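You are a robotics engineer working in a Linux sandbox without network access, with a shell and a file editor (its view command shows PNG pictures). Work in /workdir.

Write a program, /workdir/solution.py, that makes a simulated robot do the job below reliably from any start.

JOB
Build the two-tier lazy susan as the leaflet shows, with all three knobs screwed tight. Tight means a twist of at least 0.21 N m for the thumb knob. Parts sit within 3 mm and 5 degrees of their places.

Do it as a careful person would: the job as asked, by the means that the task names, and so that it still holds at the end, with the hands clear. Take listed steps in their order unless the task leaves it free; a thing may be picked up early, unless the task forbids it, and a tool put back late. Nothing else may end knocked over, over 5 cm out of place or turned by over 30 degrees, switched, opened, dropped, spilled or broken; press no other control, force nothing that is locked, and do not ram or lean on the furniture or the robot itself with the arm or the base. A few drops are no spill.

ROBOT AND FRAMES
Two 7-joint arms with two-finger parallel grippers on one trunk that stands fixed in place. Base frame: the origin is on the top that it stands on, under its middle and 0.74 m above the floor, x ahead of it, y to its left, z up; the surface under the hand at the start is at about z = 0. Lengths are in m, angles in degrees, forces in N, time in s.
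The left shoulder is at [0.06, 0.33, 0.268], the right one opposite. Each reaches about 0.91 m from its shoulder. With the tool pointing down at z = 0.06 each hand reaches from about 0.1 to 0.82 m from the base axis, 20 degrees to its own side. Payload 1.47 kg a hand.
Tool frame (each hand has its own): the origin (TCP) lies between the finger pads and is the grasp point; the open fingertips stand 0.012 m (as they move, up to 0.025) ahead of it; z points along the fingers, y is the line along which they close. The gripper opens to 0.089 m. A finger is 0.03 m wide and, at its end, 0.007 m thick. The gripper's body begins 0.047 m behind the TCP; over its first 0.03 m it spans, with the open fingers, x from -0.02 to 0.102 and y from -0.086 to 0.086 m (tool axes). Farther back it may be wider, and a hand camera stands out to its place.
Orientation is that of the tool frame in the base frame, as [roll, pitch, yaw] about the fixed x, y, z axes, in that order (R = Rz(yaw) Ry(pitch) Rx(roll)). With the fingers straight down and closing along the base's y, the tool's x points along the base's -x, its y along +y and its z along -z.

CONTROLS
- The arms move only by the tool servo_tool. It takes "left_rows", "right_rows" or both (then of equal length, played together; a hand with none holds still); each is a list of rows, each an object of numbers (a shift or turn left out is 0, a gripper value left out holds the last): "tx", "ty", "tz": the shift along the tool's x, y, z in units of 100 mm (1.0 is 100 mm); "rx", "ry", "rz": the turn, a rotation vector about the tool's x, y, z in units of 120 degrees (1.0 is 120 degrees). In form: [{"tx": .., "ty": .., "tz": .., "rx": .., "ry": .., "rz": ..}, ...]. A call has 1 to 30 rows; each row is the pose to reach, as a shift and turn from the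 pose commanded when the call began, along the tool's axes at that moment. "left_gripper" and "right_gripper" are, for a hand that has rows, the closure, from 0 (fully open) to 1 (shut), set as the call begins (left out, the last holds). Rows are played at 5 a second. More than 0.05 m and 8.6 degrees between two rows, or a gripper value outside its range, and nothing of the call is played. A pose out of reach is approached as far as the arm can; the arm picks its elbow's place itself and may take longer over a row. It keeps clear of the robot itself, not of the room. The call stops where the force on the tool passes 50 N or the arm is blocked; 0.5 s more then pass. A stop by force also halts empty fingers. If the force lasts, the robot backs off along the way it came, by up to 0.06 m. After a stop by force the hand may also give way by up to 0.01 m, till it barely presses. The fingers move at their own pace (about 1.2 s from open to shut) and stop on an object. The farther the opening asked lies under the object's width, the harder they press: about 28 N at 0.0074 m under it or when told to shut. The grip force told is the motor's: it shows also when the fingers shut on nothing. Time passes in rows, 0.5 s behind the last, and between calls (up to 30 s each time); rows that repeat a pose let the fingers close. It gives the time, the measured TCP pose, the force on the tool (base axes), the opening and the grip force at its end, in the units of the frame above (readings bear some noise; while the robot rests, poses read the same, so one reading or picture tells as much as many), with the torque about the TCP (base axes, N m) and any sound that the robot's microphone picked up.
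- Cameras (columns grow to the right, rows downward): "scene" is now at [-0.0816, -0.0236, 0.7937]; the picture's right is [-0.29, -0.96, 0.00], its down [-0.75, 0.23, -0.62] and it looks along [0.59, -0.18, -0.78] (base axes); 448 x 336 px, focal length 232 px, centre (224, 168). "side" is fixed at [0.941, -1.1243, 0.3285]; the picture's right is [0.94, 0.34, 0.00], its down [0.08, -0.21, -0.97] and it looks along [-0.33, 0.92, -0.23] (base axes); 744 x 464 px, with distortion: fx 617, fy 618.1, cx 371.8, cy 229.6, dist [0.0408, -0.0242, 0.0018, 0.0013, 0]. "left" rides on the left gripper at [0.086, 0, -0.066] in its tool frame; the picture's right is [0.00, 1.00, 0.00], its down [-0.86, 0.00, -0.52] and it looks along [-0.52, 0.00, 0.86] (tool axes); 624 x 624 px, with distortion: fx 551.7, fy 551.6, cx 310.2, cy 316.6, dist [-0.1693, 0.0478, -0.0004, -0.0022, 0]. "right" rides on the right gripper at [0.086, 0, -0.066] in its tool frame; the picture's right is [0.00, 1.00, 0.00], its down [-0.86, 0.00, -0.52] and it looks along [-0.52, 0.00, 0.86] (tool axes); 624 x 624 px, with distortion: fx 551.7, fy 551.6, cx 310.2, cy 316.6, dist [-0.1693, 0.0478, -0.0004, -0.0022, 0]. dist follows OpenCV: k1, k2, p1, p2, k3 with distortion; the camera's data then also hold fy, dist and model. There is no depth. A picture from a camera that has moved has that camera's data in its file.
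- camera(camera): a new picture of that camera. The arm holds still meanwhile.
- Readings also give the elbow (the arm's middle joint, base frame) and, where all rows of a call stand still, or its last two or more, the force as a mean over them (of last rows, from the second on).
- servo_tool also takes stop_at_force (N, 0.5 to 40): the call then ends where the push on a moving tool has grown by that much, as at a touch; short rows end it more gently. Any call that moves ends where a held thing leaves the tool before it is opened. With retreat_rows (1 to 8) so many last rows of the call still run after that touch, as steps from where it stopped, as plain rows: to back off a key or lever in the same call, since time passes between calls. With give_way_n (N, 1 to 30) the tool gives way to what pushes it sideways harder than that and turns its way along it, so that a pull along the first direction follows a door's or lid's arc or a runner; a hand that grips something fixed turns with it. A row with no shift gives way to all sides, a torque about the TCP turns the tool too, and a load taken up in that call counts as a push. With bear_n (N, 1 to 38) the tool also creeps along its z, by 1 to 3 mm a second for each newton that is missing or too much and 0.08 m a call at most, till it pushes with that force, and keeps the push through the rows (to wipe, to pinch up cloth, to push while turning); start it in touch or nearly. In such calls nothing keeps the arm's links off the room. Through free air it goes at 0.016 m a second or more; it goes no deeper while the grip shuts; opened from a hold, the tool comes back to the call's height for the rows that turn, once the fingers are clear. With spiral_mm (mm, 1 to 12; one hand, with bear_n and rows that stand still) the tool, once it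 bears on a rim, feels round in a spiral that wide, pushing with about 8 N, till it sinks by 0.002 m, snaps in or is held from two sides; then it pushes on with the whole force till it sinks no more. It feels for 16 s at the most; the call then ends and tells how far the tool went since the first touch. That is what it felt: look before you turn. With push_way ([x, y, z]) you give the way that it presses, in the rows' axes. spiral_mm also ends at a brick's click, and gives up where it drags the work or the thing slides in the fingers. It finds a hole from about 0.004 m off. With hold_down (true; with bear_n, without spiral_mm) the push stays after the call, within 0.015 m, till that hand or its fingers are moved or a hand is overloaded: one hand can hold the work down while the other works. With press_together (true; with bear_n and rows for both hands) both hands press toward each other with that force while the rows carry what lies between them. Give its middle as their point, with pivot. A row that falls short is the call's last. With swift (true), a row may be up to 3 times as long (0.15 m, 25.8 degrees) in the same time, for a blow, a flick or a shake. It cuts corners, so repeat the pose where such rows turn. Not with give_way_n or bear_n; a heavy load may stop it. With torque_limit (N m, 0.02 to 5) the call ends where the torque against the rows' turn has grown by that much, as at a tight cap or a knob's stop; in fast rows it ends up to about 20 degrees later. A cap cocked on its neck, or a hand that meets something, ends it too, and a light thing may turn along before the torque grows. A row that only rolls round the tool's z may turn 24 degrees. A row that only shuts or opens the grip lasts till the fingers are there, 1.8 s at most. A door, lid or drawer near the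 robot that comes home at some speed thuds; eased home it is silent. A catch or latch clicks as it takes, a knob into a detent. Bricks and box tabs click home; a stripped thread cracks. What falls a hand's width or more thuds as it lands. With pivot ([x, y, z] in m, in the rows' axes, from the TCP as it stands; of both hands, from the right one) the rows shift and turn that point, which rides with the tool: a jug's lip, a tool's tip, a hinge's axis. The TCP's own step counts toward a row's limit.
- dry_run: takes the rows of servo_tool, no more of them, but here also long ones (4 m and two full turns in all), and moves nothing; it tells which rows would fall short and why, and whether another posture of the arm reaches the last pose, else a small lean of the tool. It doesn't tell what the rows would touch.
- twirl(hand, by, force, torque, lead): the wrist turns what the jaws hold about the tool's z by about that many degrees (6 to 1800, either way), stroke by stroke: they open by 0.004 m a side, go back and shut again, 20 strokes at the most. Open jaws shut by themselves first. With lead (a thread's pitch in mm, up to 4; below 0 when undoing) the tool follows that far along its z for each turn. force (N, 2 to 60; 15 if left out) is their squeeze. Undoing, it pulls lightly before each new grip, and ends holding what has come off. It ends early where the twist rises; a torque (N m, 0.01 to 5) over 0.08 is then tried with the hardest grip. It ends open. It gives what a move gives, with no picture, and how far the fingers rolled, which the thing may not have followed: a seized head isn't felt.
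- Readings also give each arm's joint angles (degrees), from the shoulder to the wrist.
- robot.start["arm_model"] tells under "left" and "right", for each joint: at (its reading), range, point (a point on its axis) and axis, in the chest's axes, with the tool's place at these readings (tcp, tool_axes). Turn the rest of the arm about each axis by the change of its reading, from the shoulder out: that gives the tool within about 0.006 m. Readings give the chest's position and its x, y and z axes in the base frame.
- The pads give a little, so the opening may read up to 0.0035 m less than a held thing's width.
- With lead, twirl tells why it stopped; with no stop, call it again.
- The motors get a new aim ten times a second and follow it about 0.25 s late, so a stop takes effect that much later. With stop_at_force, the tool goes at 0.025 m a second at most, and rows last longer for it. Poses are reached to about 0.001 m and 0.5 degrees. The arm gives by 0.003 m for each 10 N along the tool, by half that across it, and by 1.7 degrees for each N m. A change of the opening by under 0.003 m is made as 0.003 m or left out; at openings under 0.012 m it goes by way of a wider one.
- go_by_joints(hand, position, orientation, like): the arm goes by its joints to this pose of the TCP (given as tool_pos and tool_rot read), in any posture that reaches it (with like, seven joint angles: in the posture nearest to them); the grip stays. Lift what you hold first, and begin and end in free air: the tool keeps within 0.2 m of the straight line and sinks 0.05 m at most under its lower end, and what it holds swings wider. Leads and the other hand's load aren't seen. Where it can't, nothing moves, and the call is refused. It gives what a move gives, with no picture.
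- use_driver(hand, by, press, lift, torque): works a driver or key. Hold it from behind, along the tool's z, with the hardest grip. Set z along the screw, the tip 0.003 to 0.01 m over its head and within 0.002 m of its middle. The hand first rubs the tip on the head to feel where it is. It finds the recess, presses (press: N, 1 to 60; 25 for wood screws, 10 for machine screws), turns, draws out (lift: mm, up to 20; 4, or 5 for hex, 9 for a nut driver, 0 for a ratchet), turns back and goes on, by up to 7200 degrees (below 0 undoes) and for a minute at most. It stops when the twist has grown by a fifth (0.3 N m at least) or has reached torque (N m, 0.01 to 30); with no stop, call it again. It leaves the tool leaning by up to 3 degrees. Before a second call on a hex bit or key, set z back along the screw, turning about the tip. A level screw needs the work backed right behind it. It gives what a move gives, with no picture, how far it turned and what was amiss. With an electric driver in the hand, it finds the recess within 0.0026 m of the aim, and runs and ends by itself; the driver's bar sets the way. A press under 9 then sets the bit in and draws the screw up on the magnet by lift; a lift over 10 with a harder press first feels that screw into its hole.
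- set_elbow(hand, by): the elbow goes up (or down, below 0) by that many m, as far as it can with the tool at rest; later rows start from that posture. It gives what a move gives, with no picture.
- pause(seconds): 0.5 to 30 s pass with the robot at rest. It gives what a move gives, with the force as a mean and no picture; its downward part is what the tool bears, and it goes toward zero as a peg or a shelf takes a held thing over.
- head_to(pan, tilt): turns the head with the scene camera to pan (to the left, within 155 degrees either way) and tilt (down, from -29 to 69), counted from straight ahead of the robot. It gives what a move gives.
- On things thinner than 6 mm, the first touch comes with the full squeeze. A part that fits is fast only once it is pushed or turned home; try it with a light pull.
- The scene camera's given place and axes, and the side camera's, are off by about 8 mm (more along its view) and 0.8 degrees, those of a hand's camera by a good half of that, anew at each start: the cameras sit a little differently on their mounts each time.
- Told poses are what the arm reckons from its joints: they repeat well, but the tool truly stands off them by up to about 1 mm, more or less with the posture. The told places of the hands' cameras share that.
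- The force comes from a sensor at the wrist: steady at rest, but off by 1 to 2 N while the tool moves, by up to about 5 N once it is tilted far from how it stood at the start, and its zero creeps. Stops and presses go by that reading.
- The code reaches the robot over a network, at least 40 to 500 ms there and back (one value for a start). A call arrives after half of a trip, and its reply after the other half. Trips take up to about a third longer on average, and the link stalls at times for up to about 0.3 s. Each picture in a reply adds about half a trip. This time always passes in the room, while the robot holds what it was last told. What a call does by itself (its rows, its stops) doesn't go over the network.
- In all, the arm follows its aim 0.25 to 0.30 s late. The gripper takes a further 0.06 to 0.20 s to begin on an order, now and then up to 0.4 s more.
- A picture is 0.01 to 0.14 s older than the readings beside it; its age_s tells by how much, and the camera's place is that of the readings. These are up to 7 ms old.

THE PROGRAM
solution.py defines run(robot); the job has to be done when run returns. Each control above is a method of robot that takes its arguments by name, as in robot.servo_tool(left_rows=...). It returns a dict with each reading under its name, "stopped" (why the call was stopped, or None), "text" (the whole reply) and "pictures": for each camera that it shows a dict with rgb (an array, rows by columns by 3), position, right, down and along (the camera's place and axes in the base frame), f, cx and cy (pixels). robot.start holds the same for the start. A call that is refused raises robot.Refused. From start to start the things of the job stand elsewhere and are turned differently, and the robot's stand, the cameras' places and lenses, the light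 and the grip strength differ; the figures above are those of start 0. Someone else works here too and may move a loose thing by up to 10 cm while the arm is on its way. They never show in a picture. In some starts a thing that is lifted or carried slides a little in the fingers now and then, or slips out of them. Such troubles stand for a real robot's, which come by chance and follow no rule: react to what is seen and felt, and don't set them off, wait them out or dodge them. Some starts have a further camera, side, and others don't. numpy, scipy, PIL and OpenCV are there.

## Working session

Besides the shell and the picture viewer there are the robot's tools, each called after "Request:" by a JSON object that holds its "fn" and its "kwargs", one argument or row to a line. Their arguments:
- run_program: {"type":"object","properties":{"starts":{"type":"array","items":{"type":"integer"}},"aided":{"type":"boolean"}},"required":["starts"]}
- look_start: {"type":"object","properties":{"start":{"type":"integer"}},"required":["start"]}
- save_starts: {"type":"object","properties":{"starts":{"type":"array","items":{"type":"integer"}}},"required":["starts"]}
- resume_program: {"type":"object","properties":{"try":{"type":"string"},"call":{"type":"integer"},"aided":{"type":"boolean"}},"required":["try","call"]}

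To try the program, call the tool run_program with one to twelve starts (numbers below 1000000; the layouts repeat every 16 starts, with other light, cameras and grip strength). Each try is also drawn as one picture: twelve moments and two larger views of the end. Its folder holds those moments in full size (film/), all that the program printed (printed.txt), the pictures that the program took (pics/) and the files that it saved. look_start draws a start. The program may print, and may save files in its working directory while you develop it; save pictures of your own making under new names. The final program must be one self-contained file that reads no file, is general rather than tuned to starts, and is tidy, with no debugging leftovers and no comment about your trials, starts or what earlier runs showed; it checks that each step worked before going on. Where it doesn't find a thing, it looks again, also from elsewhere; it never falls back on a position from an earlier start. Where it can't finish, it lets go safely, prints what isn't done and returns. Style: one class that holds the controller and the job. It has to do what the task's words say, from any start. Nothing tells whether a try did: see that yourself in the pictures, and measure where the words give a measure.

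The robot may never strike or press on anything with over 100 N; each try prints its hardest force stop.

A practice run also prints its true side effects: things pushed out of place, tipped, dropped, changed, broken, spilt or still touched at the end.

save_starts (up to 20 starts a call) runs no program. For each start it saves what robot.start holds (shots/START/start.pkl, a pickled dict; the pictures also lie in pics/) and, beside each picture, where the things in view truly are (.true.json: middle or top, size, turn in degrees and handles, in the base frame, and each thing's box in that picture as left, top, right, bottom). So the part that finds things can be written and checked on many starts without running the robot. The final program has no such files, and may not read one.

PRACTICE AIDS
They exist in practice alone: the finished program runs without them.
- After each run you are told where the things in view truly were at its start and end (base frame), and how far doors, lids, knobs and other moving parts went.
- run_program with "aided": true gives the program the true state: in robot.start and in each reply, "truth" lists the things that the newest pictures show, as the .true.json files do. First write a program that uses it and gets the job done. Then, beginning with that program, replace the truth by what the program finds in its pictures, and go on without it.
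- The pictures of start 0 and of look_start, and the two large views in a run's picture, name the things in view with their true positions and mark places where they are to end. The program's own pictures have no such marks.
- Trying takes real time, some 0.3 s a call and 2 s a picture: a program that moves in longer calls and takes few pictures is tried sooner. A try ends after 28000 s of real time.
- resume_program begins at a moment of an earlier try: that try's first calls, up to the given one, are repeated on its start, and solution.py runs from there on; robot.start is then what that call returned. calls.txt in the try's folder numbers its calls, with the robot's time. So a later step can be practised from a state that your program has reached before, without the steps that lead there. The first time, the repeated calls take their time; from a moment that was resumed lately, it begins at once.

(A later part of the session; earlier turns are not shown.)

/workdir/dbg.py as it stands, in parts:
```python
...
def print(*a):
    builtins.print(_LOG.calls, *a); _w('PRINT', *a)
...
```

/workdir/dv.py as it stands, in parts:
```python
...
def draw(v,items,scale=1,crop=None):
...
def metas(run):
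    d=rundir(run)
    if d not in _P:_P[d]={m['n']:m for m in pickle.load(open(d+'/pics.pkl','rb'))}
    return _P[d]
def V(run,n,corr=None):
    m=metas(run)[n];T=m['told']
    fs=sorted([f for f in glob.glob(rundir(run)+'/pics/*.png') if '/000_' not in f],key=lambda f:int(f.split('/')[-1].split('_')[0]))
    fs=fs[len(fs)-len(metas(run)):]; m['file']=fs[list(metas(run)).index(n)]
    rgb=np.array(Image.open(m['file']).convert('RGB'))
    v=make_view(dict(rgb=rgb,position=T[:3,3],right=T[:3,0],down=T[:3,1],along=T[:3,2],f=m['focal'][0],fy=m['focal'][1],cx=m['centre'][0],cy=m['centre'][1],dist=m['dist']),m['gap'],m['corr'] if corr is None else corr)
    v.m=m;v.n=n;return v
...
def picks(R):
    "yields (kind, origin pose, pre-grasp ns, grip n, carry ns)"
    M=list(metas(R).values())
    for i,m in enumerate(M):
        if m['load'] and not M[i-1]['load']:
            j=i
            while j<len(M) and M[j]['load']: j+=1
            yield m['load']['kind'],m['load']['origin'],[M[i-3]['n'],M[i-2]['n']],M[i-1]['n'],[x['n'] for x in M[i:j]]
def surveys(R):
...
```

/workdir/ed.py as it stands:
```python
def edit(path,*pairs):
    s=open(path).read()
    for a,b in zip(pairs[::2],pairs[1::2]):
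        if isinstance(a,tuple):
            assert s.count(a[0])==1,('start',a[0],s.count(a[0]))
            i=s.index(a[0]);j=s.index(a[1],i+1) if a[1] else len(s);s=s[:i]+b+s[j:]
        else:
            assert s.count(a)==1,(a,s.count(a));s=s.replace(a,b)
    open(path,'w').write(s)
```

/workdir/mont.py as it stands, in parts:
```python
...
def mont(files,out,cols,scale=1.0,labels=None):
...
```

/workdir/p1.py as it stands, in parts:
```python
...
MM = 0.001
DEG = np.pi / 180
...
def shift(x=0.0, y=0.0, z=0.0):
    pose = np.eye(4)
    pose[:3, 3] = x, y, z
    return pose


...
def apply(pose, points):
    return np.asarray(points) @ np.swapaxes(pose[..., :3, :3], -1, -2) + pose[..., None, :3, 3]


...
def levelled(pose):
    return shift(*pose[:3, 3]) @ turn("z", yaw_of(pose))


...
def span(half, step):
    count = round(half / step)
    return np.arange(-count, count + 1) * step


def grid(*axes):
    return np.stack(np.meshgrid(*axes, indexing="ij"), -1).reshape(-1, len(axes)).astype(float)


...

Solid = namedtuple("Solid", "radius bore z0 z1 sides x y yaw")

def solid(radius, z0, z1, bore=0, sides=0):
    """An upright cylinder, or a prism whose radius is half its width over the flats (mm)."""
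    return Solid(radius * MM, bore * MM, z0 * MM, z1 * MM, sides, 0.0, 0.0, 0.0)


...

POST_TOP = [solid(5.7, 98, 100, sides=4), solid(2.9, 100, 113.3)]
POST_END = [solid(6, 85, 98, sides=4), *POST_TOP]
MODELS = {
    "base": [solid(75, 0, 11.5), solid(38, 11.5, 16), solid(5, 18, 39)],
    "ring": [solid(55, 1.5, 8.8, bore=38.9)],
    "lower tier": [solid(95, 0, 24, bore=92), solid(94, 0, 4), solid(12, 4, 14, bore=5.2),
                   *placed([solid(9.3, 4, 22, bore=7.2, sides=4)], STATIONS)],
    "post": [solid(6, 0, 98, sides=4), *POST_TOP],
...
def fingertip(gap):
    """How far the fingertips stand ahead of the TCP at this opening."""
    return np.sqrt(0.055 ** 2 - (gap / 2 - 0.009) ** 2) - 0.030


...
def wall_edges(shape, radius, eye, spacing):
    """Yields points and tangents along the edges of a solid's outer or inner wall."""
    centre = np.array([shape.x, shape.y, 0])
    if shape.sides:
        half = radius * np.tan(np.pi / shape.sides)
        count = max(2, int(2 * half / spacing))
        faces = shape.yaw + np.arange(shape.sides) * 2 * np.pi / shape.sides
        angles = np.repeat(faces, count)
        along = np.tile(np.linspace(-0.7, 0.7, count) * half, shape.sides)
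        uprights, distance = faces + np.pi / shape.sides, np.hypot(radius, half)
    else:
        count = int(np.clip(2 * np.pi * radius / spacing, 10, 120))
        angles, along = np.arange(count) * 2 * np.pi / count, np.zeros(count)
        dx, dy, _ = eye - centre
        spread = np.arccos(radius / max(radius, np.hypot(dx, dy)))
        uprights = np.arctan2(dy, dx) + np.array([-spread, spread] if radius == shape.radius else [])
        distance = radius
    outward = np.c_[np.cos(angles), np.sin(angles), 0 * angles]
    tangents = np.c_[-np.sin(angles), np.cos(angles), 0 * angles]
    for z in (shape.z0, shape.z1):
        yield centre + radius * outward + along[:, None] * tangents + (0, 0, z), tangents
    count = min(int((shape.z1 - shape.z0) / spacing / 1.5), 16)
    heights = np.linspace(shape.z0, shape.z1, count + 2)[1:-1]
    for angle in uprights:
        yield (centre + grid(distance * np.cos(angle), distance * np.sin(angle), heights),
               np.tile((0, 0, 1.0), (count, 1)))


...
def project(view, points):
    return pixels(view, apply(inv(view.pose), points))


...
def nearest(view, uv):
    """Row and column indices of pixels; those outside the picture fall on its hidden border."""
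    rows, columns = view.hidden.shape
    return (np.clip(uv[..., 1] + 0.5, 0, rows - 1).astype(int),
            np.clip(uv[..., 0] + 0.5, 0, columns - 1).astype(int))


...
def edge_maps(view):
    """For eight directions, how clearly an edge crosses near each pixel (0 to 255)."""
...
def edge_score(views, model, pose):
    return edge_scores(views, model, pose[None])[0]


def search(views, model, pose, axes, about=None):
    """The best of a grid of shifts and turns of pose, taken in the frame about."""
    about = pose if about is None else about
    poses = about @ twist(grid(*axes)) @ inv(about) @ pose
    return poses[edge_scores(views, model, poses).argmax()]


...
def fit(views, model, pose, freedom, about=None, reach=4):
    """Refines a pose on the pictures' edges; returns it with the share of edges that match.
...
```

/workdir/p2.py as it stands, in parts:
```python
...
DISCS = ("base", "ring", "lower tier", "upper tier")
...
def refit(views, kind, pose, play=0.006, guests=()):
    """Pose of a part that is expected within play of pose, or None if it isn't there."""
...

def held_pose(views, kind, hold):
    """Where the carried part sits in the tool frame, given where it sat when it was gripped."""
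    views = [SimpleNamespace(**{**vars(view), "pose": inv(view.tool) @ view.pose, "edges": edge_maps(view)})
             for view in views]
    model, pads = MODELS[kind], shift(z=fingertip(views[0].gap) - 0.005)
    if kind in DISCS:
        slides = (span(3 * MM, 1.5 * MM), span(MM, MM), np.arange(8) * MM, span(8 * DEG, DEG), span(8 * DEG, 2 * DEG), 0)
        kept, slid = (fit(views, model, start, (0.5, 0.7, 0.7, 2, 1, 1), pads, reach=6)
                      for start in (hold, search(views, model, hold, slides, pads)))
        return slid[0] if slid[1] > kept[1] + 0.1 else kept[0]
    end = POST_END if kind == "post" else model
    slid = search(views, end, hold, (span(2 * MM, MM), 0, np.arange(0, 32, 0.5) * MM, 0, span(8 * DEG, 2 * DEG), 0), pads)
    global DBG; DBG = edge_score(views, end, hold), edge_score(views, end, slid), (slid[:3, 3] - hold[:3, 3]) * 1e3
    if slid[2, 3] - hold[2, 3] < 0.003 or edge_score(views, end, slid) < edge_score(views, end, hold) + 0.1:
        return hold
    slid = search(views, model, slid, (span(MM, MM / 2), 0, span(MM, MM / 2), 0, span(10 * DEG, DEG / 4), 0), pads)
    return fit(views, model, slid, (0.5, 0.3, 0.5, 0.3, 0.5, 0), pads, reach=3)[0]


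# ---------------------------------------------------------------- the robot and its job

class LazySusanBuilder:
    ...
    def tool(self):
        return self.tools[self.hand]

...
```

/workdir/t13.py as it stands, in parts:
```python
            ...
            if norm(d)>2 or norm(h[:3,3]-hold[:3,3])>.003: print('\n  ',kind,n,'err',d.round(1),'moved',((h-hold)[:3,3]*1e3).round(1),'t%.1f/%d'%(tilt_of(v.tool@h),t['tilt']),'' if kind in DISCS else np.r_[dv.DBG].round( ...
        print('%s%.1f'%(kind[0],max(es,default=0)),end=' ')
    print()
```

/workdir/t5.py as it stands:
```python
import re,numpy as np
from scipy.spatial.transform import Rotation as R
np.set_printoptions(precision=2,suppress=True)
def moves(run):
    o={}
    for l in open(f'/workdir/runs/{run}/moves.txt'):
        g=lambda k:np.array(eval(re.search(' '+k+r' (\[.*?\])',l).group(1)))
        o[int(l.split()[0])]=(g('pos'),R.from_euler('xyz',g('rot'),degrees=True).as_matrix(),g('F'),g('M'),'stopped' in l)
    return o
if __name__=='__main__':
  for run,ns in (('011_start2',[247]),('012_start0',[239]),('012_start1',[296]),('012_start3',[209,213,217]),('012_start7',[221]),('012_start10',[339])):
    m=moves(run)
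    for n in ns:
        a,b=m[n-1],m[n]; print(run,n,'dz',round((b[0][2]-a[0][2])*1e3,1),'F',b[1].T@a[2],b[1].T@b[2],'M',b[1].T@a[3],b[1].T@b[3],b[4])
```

View /workdir/v/a.png

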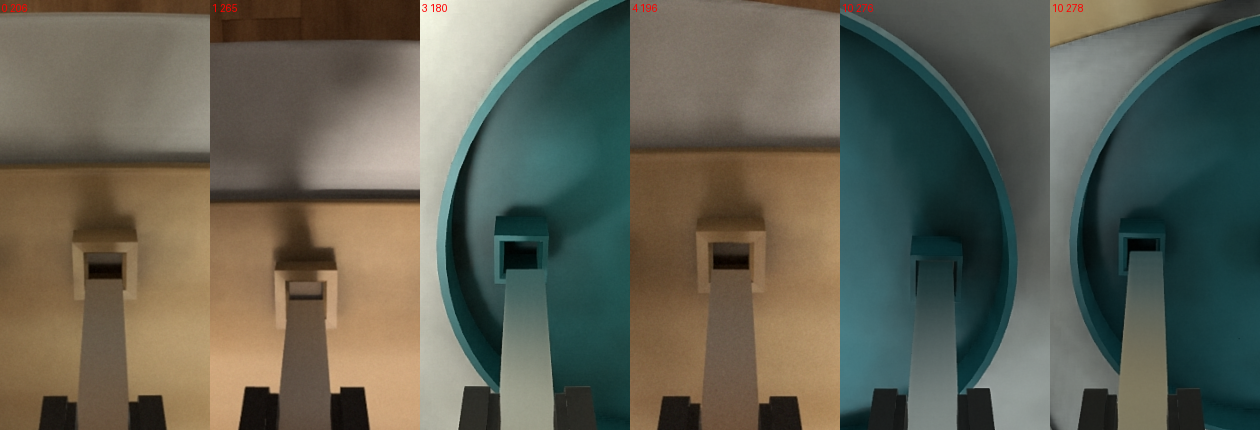

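```bash
cd /workdir && cat > t14.py <<'E'
from t12 import *
ims=[];lab=[]
for R,G in (('012_start0',126),('012_start3',176)):
  for kind,o,pre,g,c in picks(R):
    if g==G:
        print(pre,g,[(n,m['by'][-2:]) for n,m in metas(R).items() if g-16<n<=g])
        vs=[V(R,n) for n in pre];o2=refit(vs,kind,levelled(o))
        for v in vs: ims.append(draw(v,[('post',o2)],1,330))
mont(ims,'v/a.png',4)
E
python3 t14.py | sed 's/  */ /g'
```

```text
[119, 121] 126 [(112, ['inspect', 'look_at']), (114, ['inspect', 'look_at']), (117, ['pick', 'look_at']), (119, ['add', 'pick']), (121, ['add', 'pick']), (126, ['add', 'pick'])]
[169, 171] 176 [(162, ['inspect', 'look_at']), (164, ['inspect', 'look_at']), (167, ['pick', 'look_at']), (169, ['add', 'pick']), (171, ['add', 'pick']), (176, ['add', 'pick'])]
```

View /workdir/v/a.png

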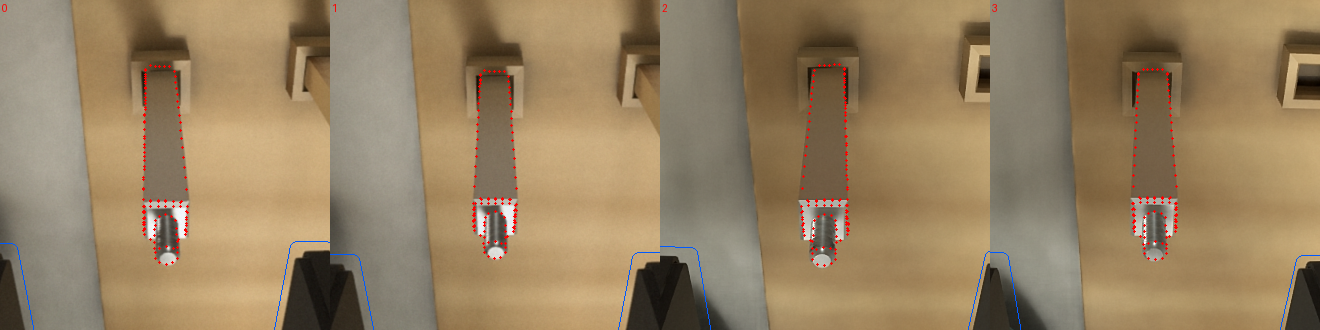

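```bash
cd /workdir && cat > e.py <<'E'
from ed import edit
edit('dv.py',"            yield m['load']['kind'],m['load']['origin'],[M[i-3]['n'],M[i-2]['n']],","            k=i-2\n            while 'look_at' not in M[k]['by']: k-=1\n            yield m['load']['kind'],m['load']['origin'],[x['n'] for x in M[k:i-1]],")
E
python3 e.py; cat > t14.py <<'E'
from t12 import *
ims=[];lab=[]
for R,n in (('012_start0',206),('012_start1',265),('012_start3',180),('012_start4',196),('012_start10',276)):
  for kind,o,pre,g,c in picks(R):
    if n in c:
      v=V(R,n);h=metas(R)[c[0]]['load']['hold'];ims.append(draw(v,[('post',v.tool@h)],2)[860:,500:760]);lab.append('%s %d'%(R[9:],n))
mont(ims,'v/a.png',6,labels=lab)
E
python3 t14.py
```

```text
(no output)
```

View /workdir/v/a.png

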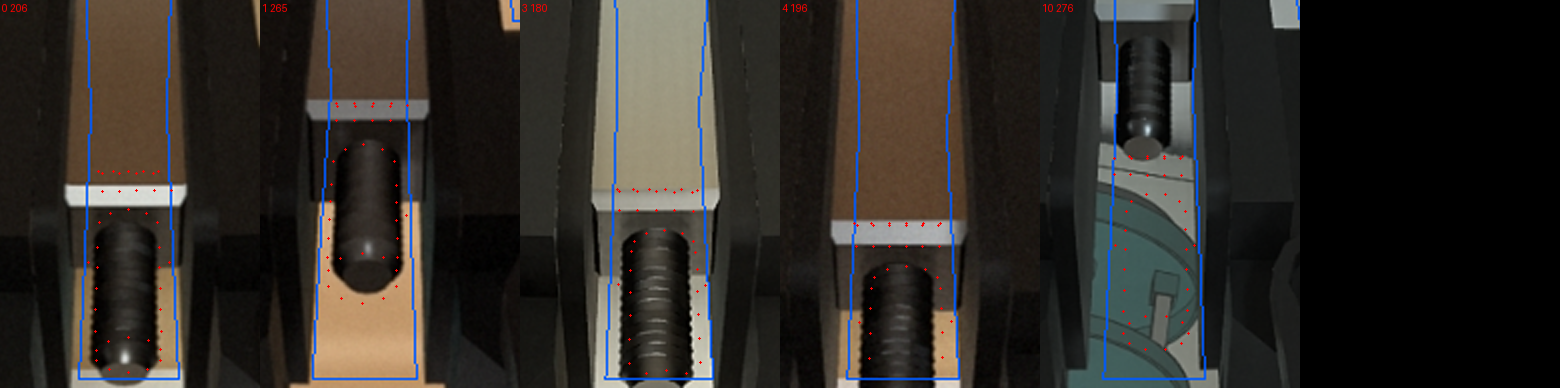

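```bash
cd /workdir && cat > e.py <<'E'
from ed import edit
edit('p1.py','Solid = namedtuple("Solid", "radius bore z0 z1 sides x y yaw")','Solid = namedtuple("Solid", "radius bore z0 z1 sides x y yaw footless", defaults=(0.0, 0.0, 0.0, False))',
'z1 * MM, sides, 0.0, 0.0, 0.0)','z1 * MM, sides)',
('POST_TOP = [','MODELS = {'),'''POST_TOP = [solid(5.5, 98, 100, sides=4)._replace(footless=True), solid(2.8, 100, 113.3)]
POST_END = [solid(6, 85, 98, sides=4)._replace(footless=True), *POST_TOP]
''',
'    for z in (shape.z0, shape.z1):\n        yield centre','    for z in (shape.z0, shape.z1)[shape.footless:]:\n        yield centre')
E
python3 e.py; time python3 t13.py | sed 's/  */ /g'
```

```text
2: r0.9 l0.9 p1.4 p1.3 p1.2 u0.8 k0.8 k1.0 
0: r0.6 l0.8 p0.6 p0.8 p0.8 u1.3 k0.8 k0.9 k0.9 
 knob 394 err [ 0.7 0.4 -0.6] moved [1.4 0. 4.9] t0.9/0 [0.08 0.51 0.52 0. 5.49] 
 knob 396 err [ 0.1 -0.3 -0.3] moved [1.9 0. 4.1] t0.7/2 [0.09 0.52 1.52 0. 3.99] k1.0 k1.4 k1.7 k1.3 k1.0 k1.1 
1: r1.0 l1.1 p0.7 p1.3 
 post 267 err [ 0.2 -0.2 -2.5] moved [5.4 0.3 3.3] t4.8/0 [ 0.39 0.52 10.68 0. 3.95] 
 post 269 err [-0. 0.1 -2.3] moved [3.6 0.2 2.7] t3.4/0 [ 0.38 0.52 10.68 0. 3.95] p2.5 u1.4 k1.3 k1.2 k1.2 k1.0 k0.8 k1.2 
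3: r1.1 l1.3 p1.5 p0.7 p1.1 
 upper tier 205 err [ 0.6 -0.9 -6.6] moved [-2. -2.1 12.9] t7.1/5 
 upper tier 207 err [ 1. -1.4 -6.9] moved [-2. -2.3 13.4] t0.7/3 
 upper tier 211 err [ 0.9 -1.3 -6.4] moved [-1.9 -2.4 13.7] t1.2/2 u7.1 u0.8 
 knob 311 err [ 1.4 -0.4 1.6] moved [0. 0. 0.] t0.1/2 [0.22 0.51 0.5 0. 1.5 ] k2.1 k1.5 k0.6 k0.9 
4: r0.5 r0.8 
 lower tier 146 err [-0.8 1.9 0.4] moved [ 0.3 -0.3 -0.4] t0.4/0 l2.2 p0.7 p0.7 p0.9 p1.1 p1.1 p1.0 p1.4 
7: r1.1 l1.1 p0.5 p1.2 p1.2 u1.3 k1.1 k0.8 k1.2 k1.0 k0.7 k0.8 k1.4 
 knob 536 err [ 0.5 0. -19.9] moved [-2.7 0.1 14.1] t100.8/94 [ 0.1 0.29 -2.19 0. 13.64] k19.9 k0.8 k1.3 k1.0 
10: k0.6 r0.6 l1.3 p1.4 p1.8 p1.3 
 post 276 err [-3.9 -0.3 8.7] moved [-0.9 -0.3 14.6] t3.7/1 [ 0.2 0.39 -8.53 0. 13.74] 
 post 278 err [-3.8 0. 7.7] moved [ 2.3 -0.4 15.1] t0.6/3 [ 0.09 0.41 -8.53 0. 13.74] 
 post 280 err [-4. -0.5 8.4] moved [ 2.2 -0.4 15.1] t0.5/3 [ 0.09 0.4 -8.53 0. 13.74] 
 post 282 err [-3.9 -0.7 8.1] moved [ 2.3 -0.4 15.1] t1.7/0 [ 0.12 0.4 -8.53 0. 13.74] p9.5 u1.1 
real	0m49.156s
user	0m45.331s
sys	0m3.700s
```

```bash
cd /workdir && cat > e.py <<'E'
from ed import edit
edit('p2.py',
('def held_pose(','# ---------------------------------------------------------------- the robot'),'''def post_slide(view, pose):
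    """How far a held post has slid from pose: its top face mirrors the black gripper, its sides don't."""
    heights = np.arange(0.07, 0.104, MM / 4)
    at = nearest(view, project(view, apply(pose, grid(0, 0, heights)) + (0.006, 0, 0) + grid(0, span(2 * MM, MM), 0)[:, None]))
    light = view.rgb[at].mean((0, 2))
    steps = np.nonzero((light[5:] < 0.65 * light[:-5]) & (view.hidden[at][2, 5:] == 0))[0]
    return 0.0985 - heights[steps[0]] if len(steps) else 0.0


def held_pose(views, kind, hold):
    """Where the carried part sits in the tool frame, given where it sat when it was gripped."""
    views = [SimpleNamespace(**{**vars(view), "pose": inv(view.tool) @ view.pose, "edges": edge_maps(view)})
             for view in views]
    model, pads = MODELS[kind], shift(z=fingertip(views[0].gap) - 0.005)
    if kind in DISCS:
        slides = (span(3 * MM, 1.5 * MM), span(MM, MM), np.arange(8) * MM, span(8 * DEG, DEG), span(8 * DEG, 2 * DEG), 0)
        kept, slid = (fit(views, model, start, (0.5, 0.7, 0.7, 2, 1, 1), pads, reach=6)
                      for start in (hold, search(views, model, hold, slides, pads)))
        return slid[0] if slid[1] > kept[1] + 0.1 else kept[0]
    global DBG
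    if kind == "knob":
        slid = search(views, model, hold, (0, 0, np.arange(0, 16, 0.5) * MM, 0, span(8 * DEG, 2 * DEG), 0), pads)
        DBG = edge_score(views, model, hold), edge_score(views, model, slid)
        return slid if slid[2, 3] > hold[2, 3] + 0.002 and edge_score(views, model, slid) > 0.4 else hold
    slide = post_slide(views[-1], hold)
    DBG = slide * 1e3,
    if slide < 0.003:
        return hold
    slid = search(views, model, hold @ shift(z=-slide), (0, 0, 0, span(1.5 * DEG, DEG / 4), span(8 * DEG, DEG / 4), 0), pads)
    return fit(views, model, slid, (0.1, 0.3, 0.1, 0.5, 0.5, 0), pads, reach=2)[0]


''')
edit('t13.py',"print('%s%.1f'%(kind[0],max(es,default=0)),end=' ')","print('%s%.1f'%(kind[0],max(es,default=0)),'(%.1f)'%dv.DBG[0] if kind=='post' else '',end=' ')")
E
python3 e.py; time python3 t13.py | sed 's/  */ /g'; cat > t14.py <<'E'
from t12 import *
ims=[];lab=[]
R='012_start3'
for kind,o,pre,g,c in picks(R):
    if 205 in c:
      h=metas(R)[c[0]]['load']['hold']
      for n in (203,207):
        v=V(R,n);ims.append(draw(v,[(kind,v.tool@held_pose([v],kind,h))],1))
mont(ims,'v/a.png',2)
E
python3 t14.py
```

```text
2: r0.9 l0.9 p1.4 (-1.5) p1.3 (-0.8) p1.2 (-1.8) u0.8 k0.8 k1.0 
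0: r0.6 l0.8 p0.6 (-1.0) p0.8 (1.2) p0.8 (-1.3) u1.3 k0.8 k0.9 k0.9 
 knob 394 err [ 2.3 0.4 -2.2] moved [-0.5 0. 6.5] t1.9/0 [0.08 0.5 ] 
 knob 396 err [ 2.3 -0.2 -2.7] moved [-0.5 0. 6.5] t0.2/2 [0.09 0.5 ] k3.6 k1.4 k1.7 k1.3 k1.0 k1.1 
1: r1.0 l1.1 p0.7 (-1.3) p1.3 (1.0) p1.0 (-0.8) u1.4 k1.3 k1.2 k1.2 k1.0 k0.8 k1.2 
3: r1.1 l1.3 p1.5 (1.5) p0.7 (-0.8) p1.1 (-1.0) 
 upper tier 205 err [ 0.6 -0.9 -6.6] moved [-2. -2.1 12.9] t7.1/5 
 upper tier 207 err [ 1. -1.4 -6.9] moved [-2. -2.3 13.4] t0.7/3 
 upper tier 211 err [ 0.9 -1.3 -6.4] moved [-1.9 -2.4 13.7] t1.2/2 u7.1 u0.8 
 knob 313 err [ 1.5 -0.7 -1.3] moved [1. 0. 2.5] t8.1/4 [0.24 0.51] k2.1 k1.5 k0.6 k0.9 
4: r0.5 r0.8 
 lower tier 146 err [-0.8 1.9 0.4] moved [ 0.3 -0.3 -0.4] t0.4/0 l2.2 p0.7 (-1.0) p0.7 (-1.3) p0.9 (-1.3) p1.1 (0.7) p1.1 (-1.8) p1.0 (-1.3) p1.4 (-1.3) 
7: r1.1 l1.1 p0.5 (-1.8) p1.2 (0.5) p1.2 (-1.0) u1.3 k1.1 k0.8 k1.2 k1.0 k0.7 k0.8 k1.4 
 knob 536 err [-3.8 0.2 -4.7] moved [0. 0. 0.] t93.7/94 [0.1 0.25] k6.1 k0.8 k1.3 k1.0 
10: k0.6 r0.6 l1.3 p1.4 (-1.3) p1.8 (-2.3) p1.3 (-0.5) 
 post 276 err [0.4 0. 3.2] moved [-3.6 -0.9 20.2] t2.2/1 [20.25] 
 post 278 err [0.2 0.5 2.6] moved [ 0.1 -1.4 20.2] t2.5/3 [20.25] 
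 post 280 err [-0. 0. 3.3] moved [ 0. -1.6 20.2] t2.5/3 [20.25] 
 post 282 err [ 0.2 -0.2 3. ] moved [ 0. -1.6 20.2] t1.2/0 [20.25] p3.3 (20.2) u1.1 
real	0m46.630s
user	0m42.910s
sys	0m3.560s
```

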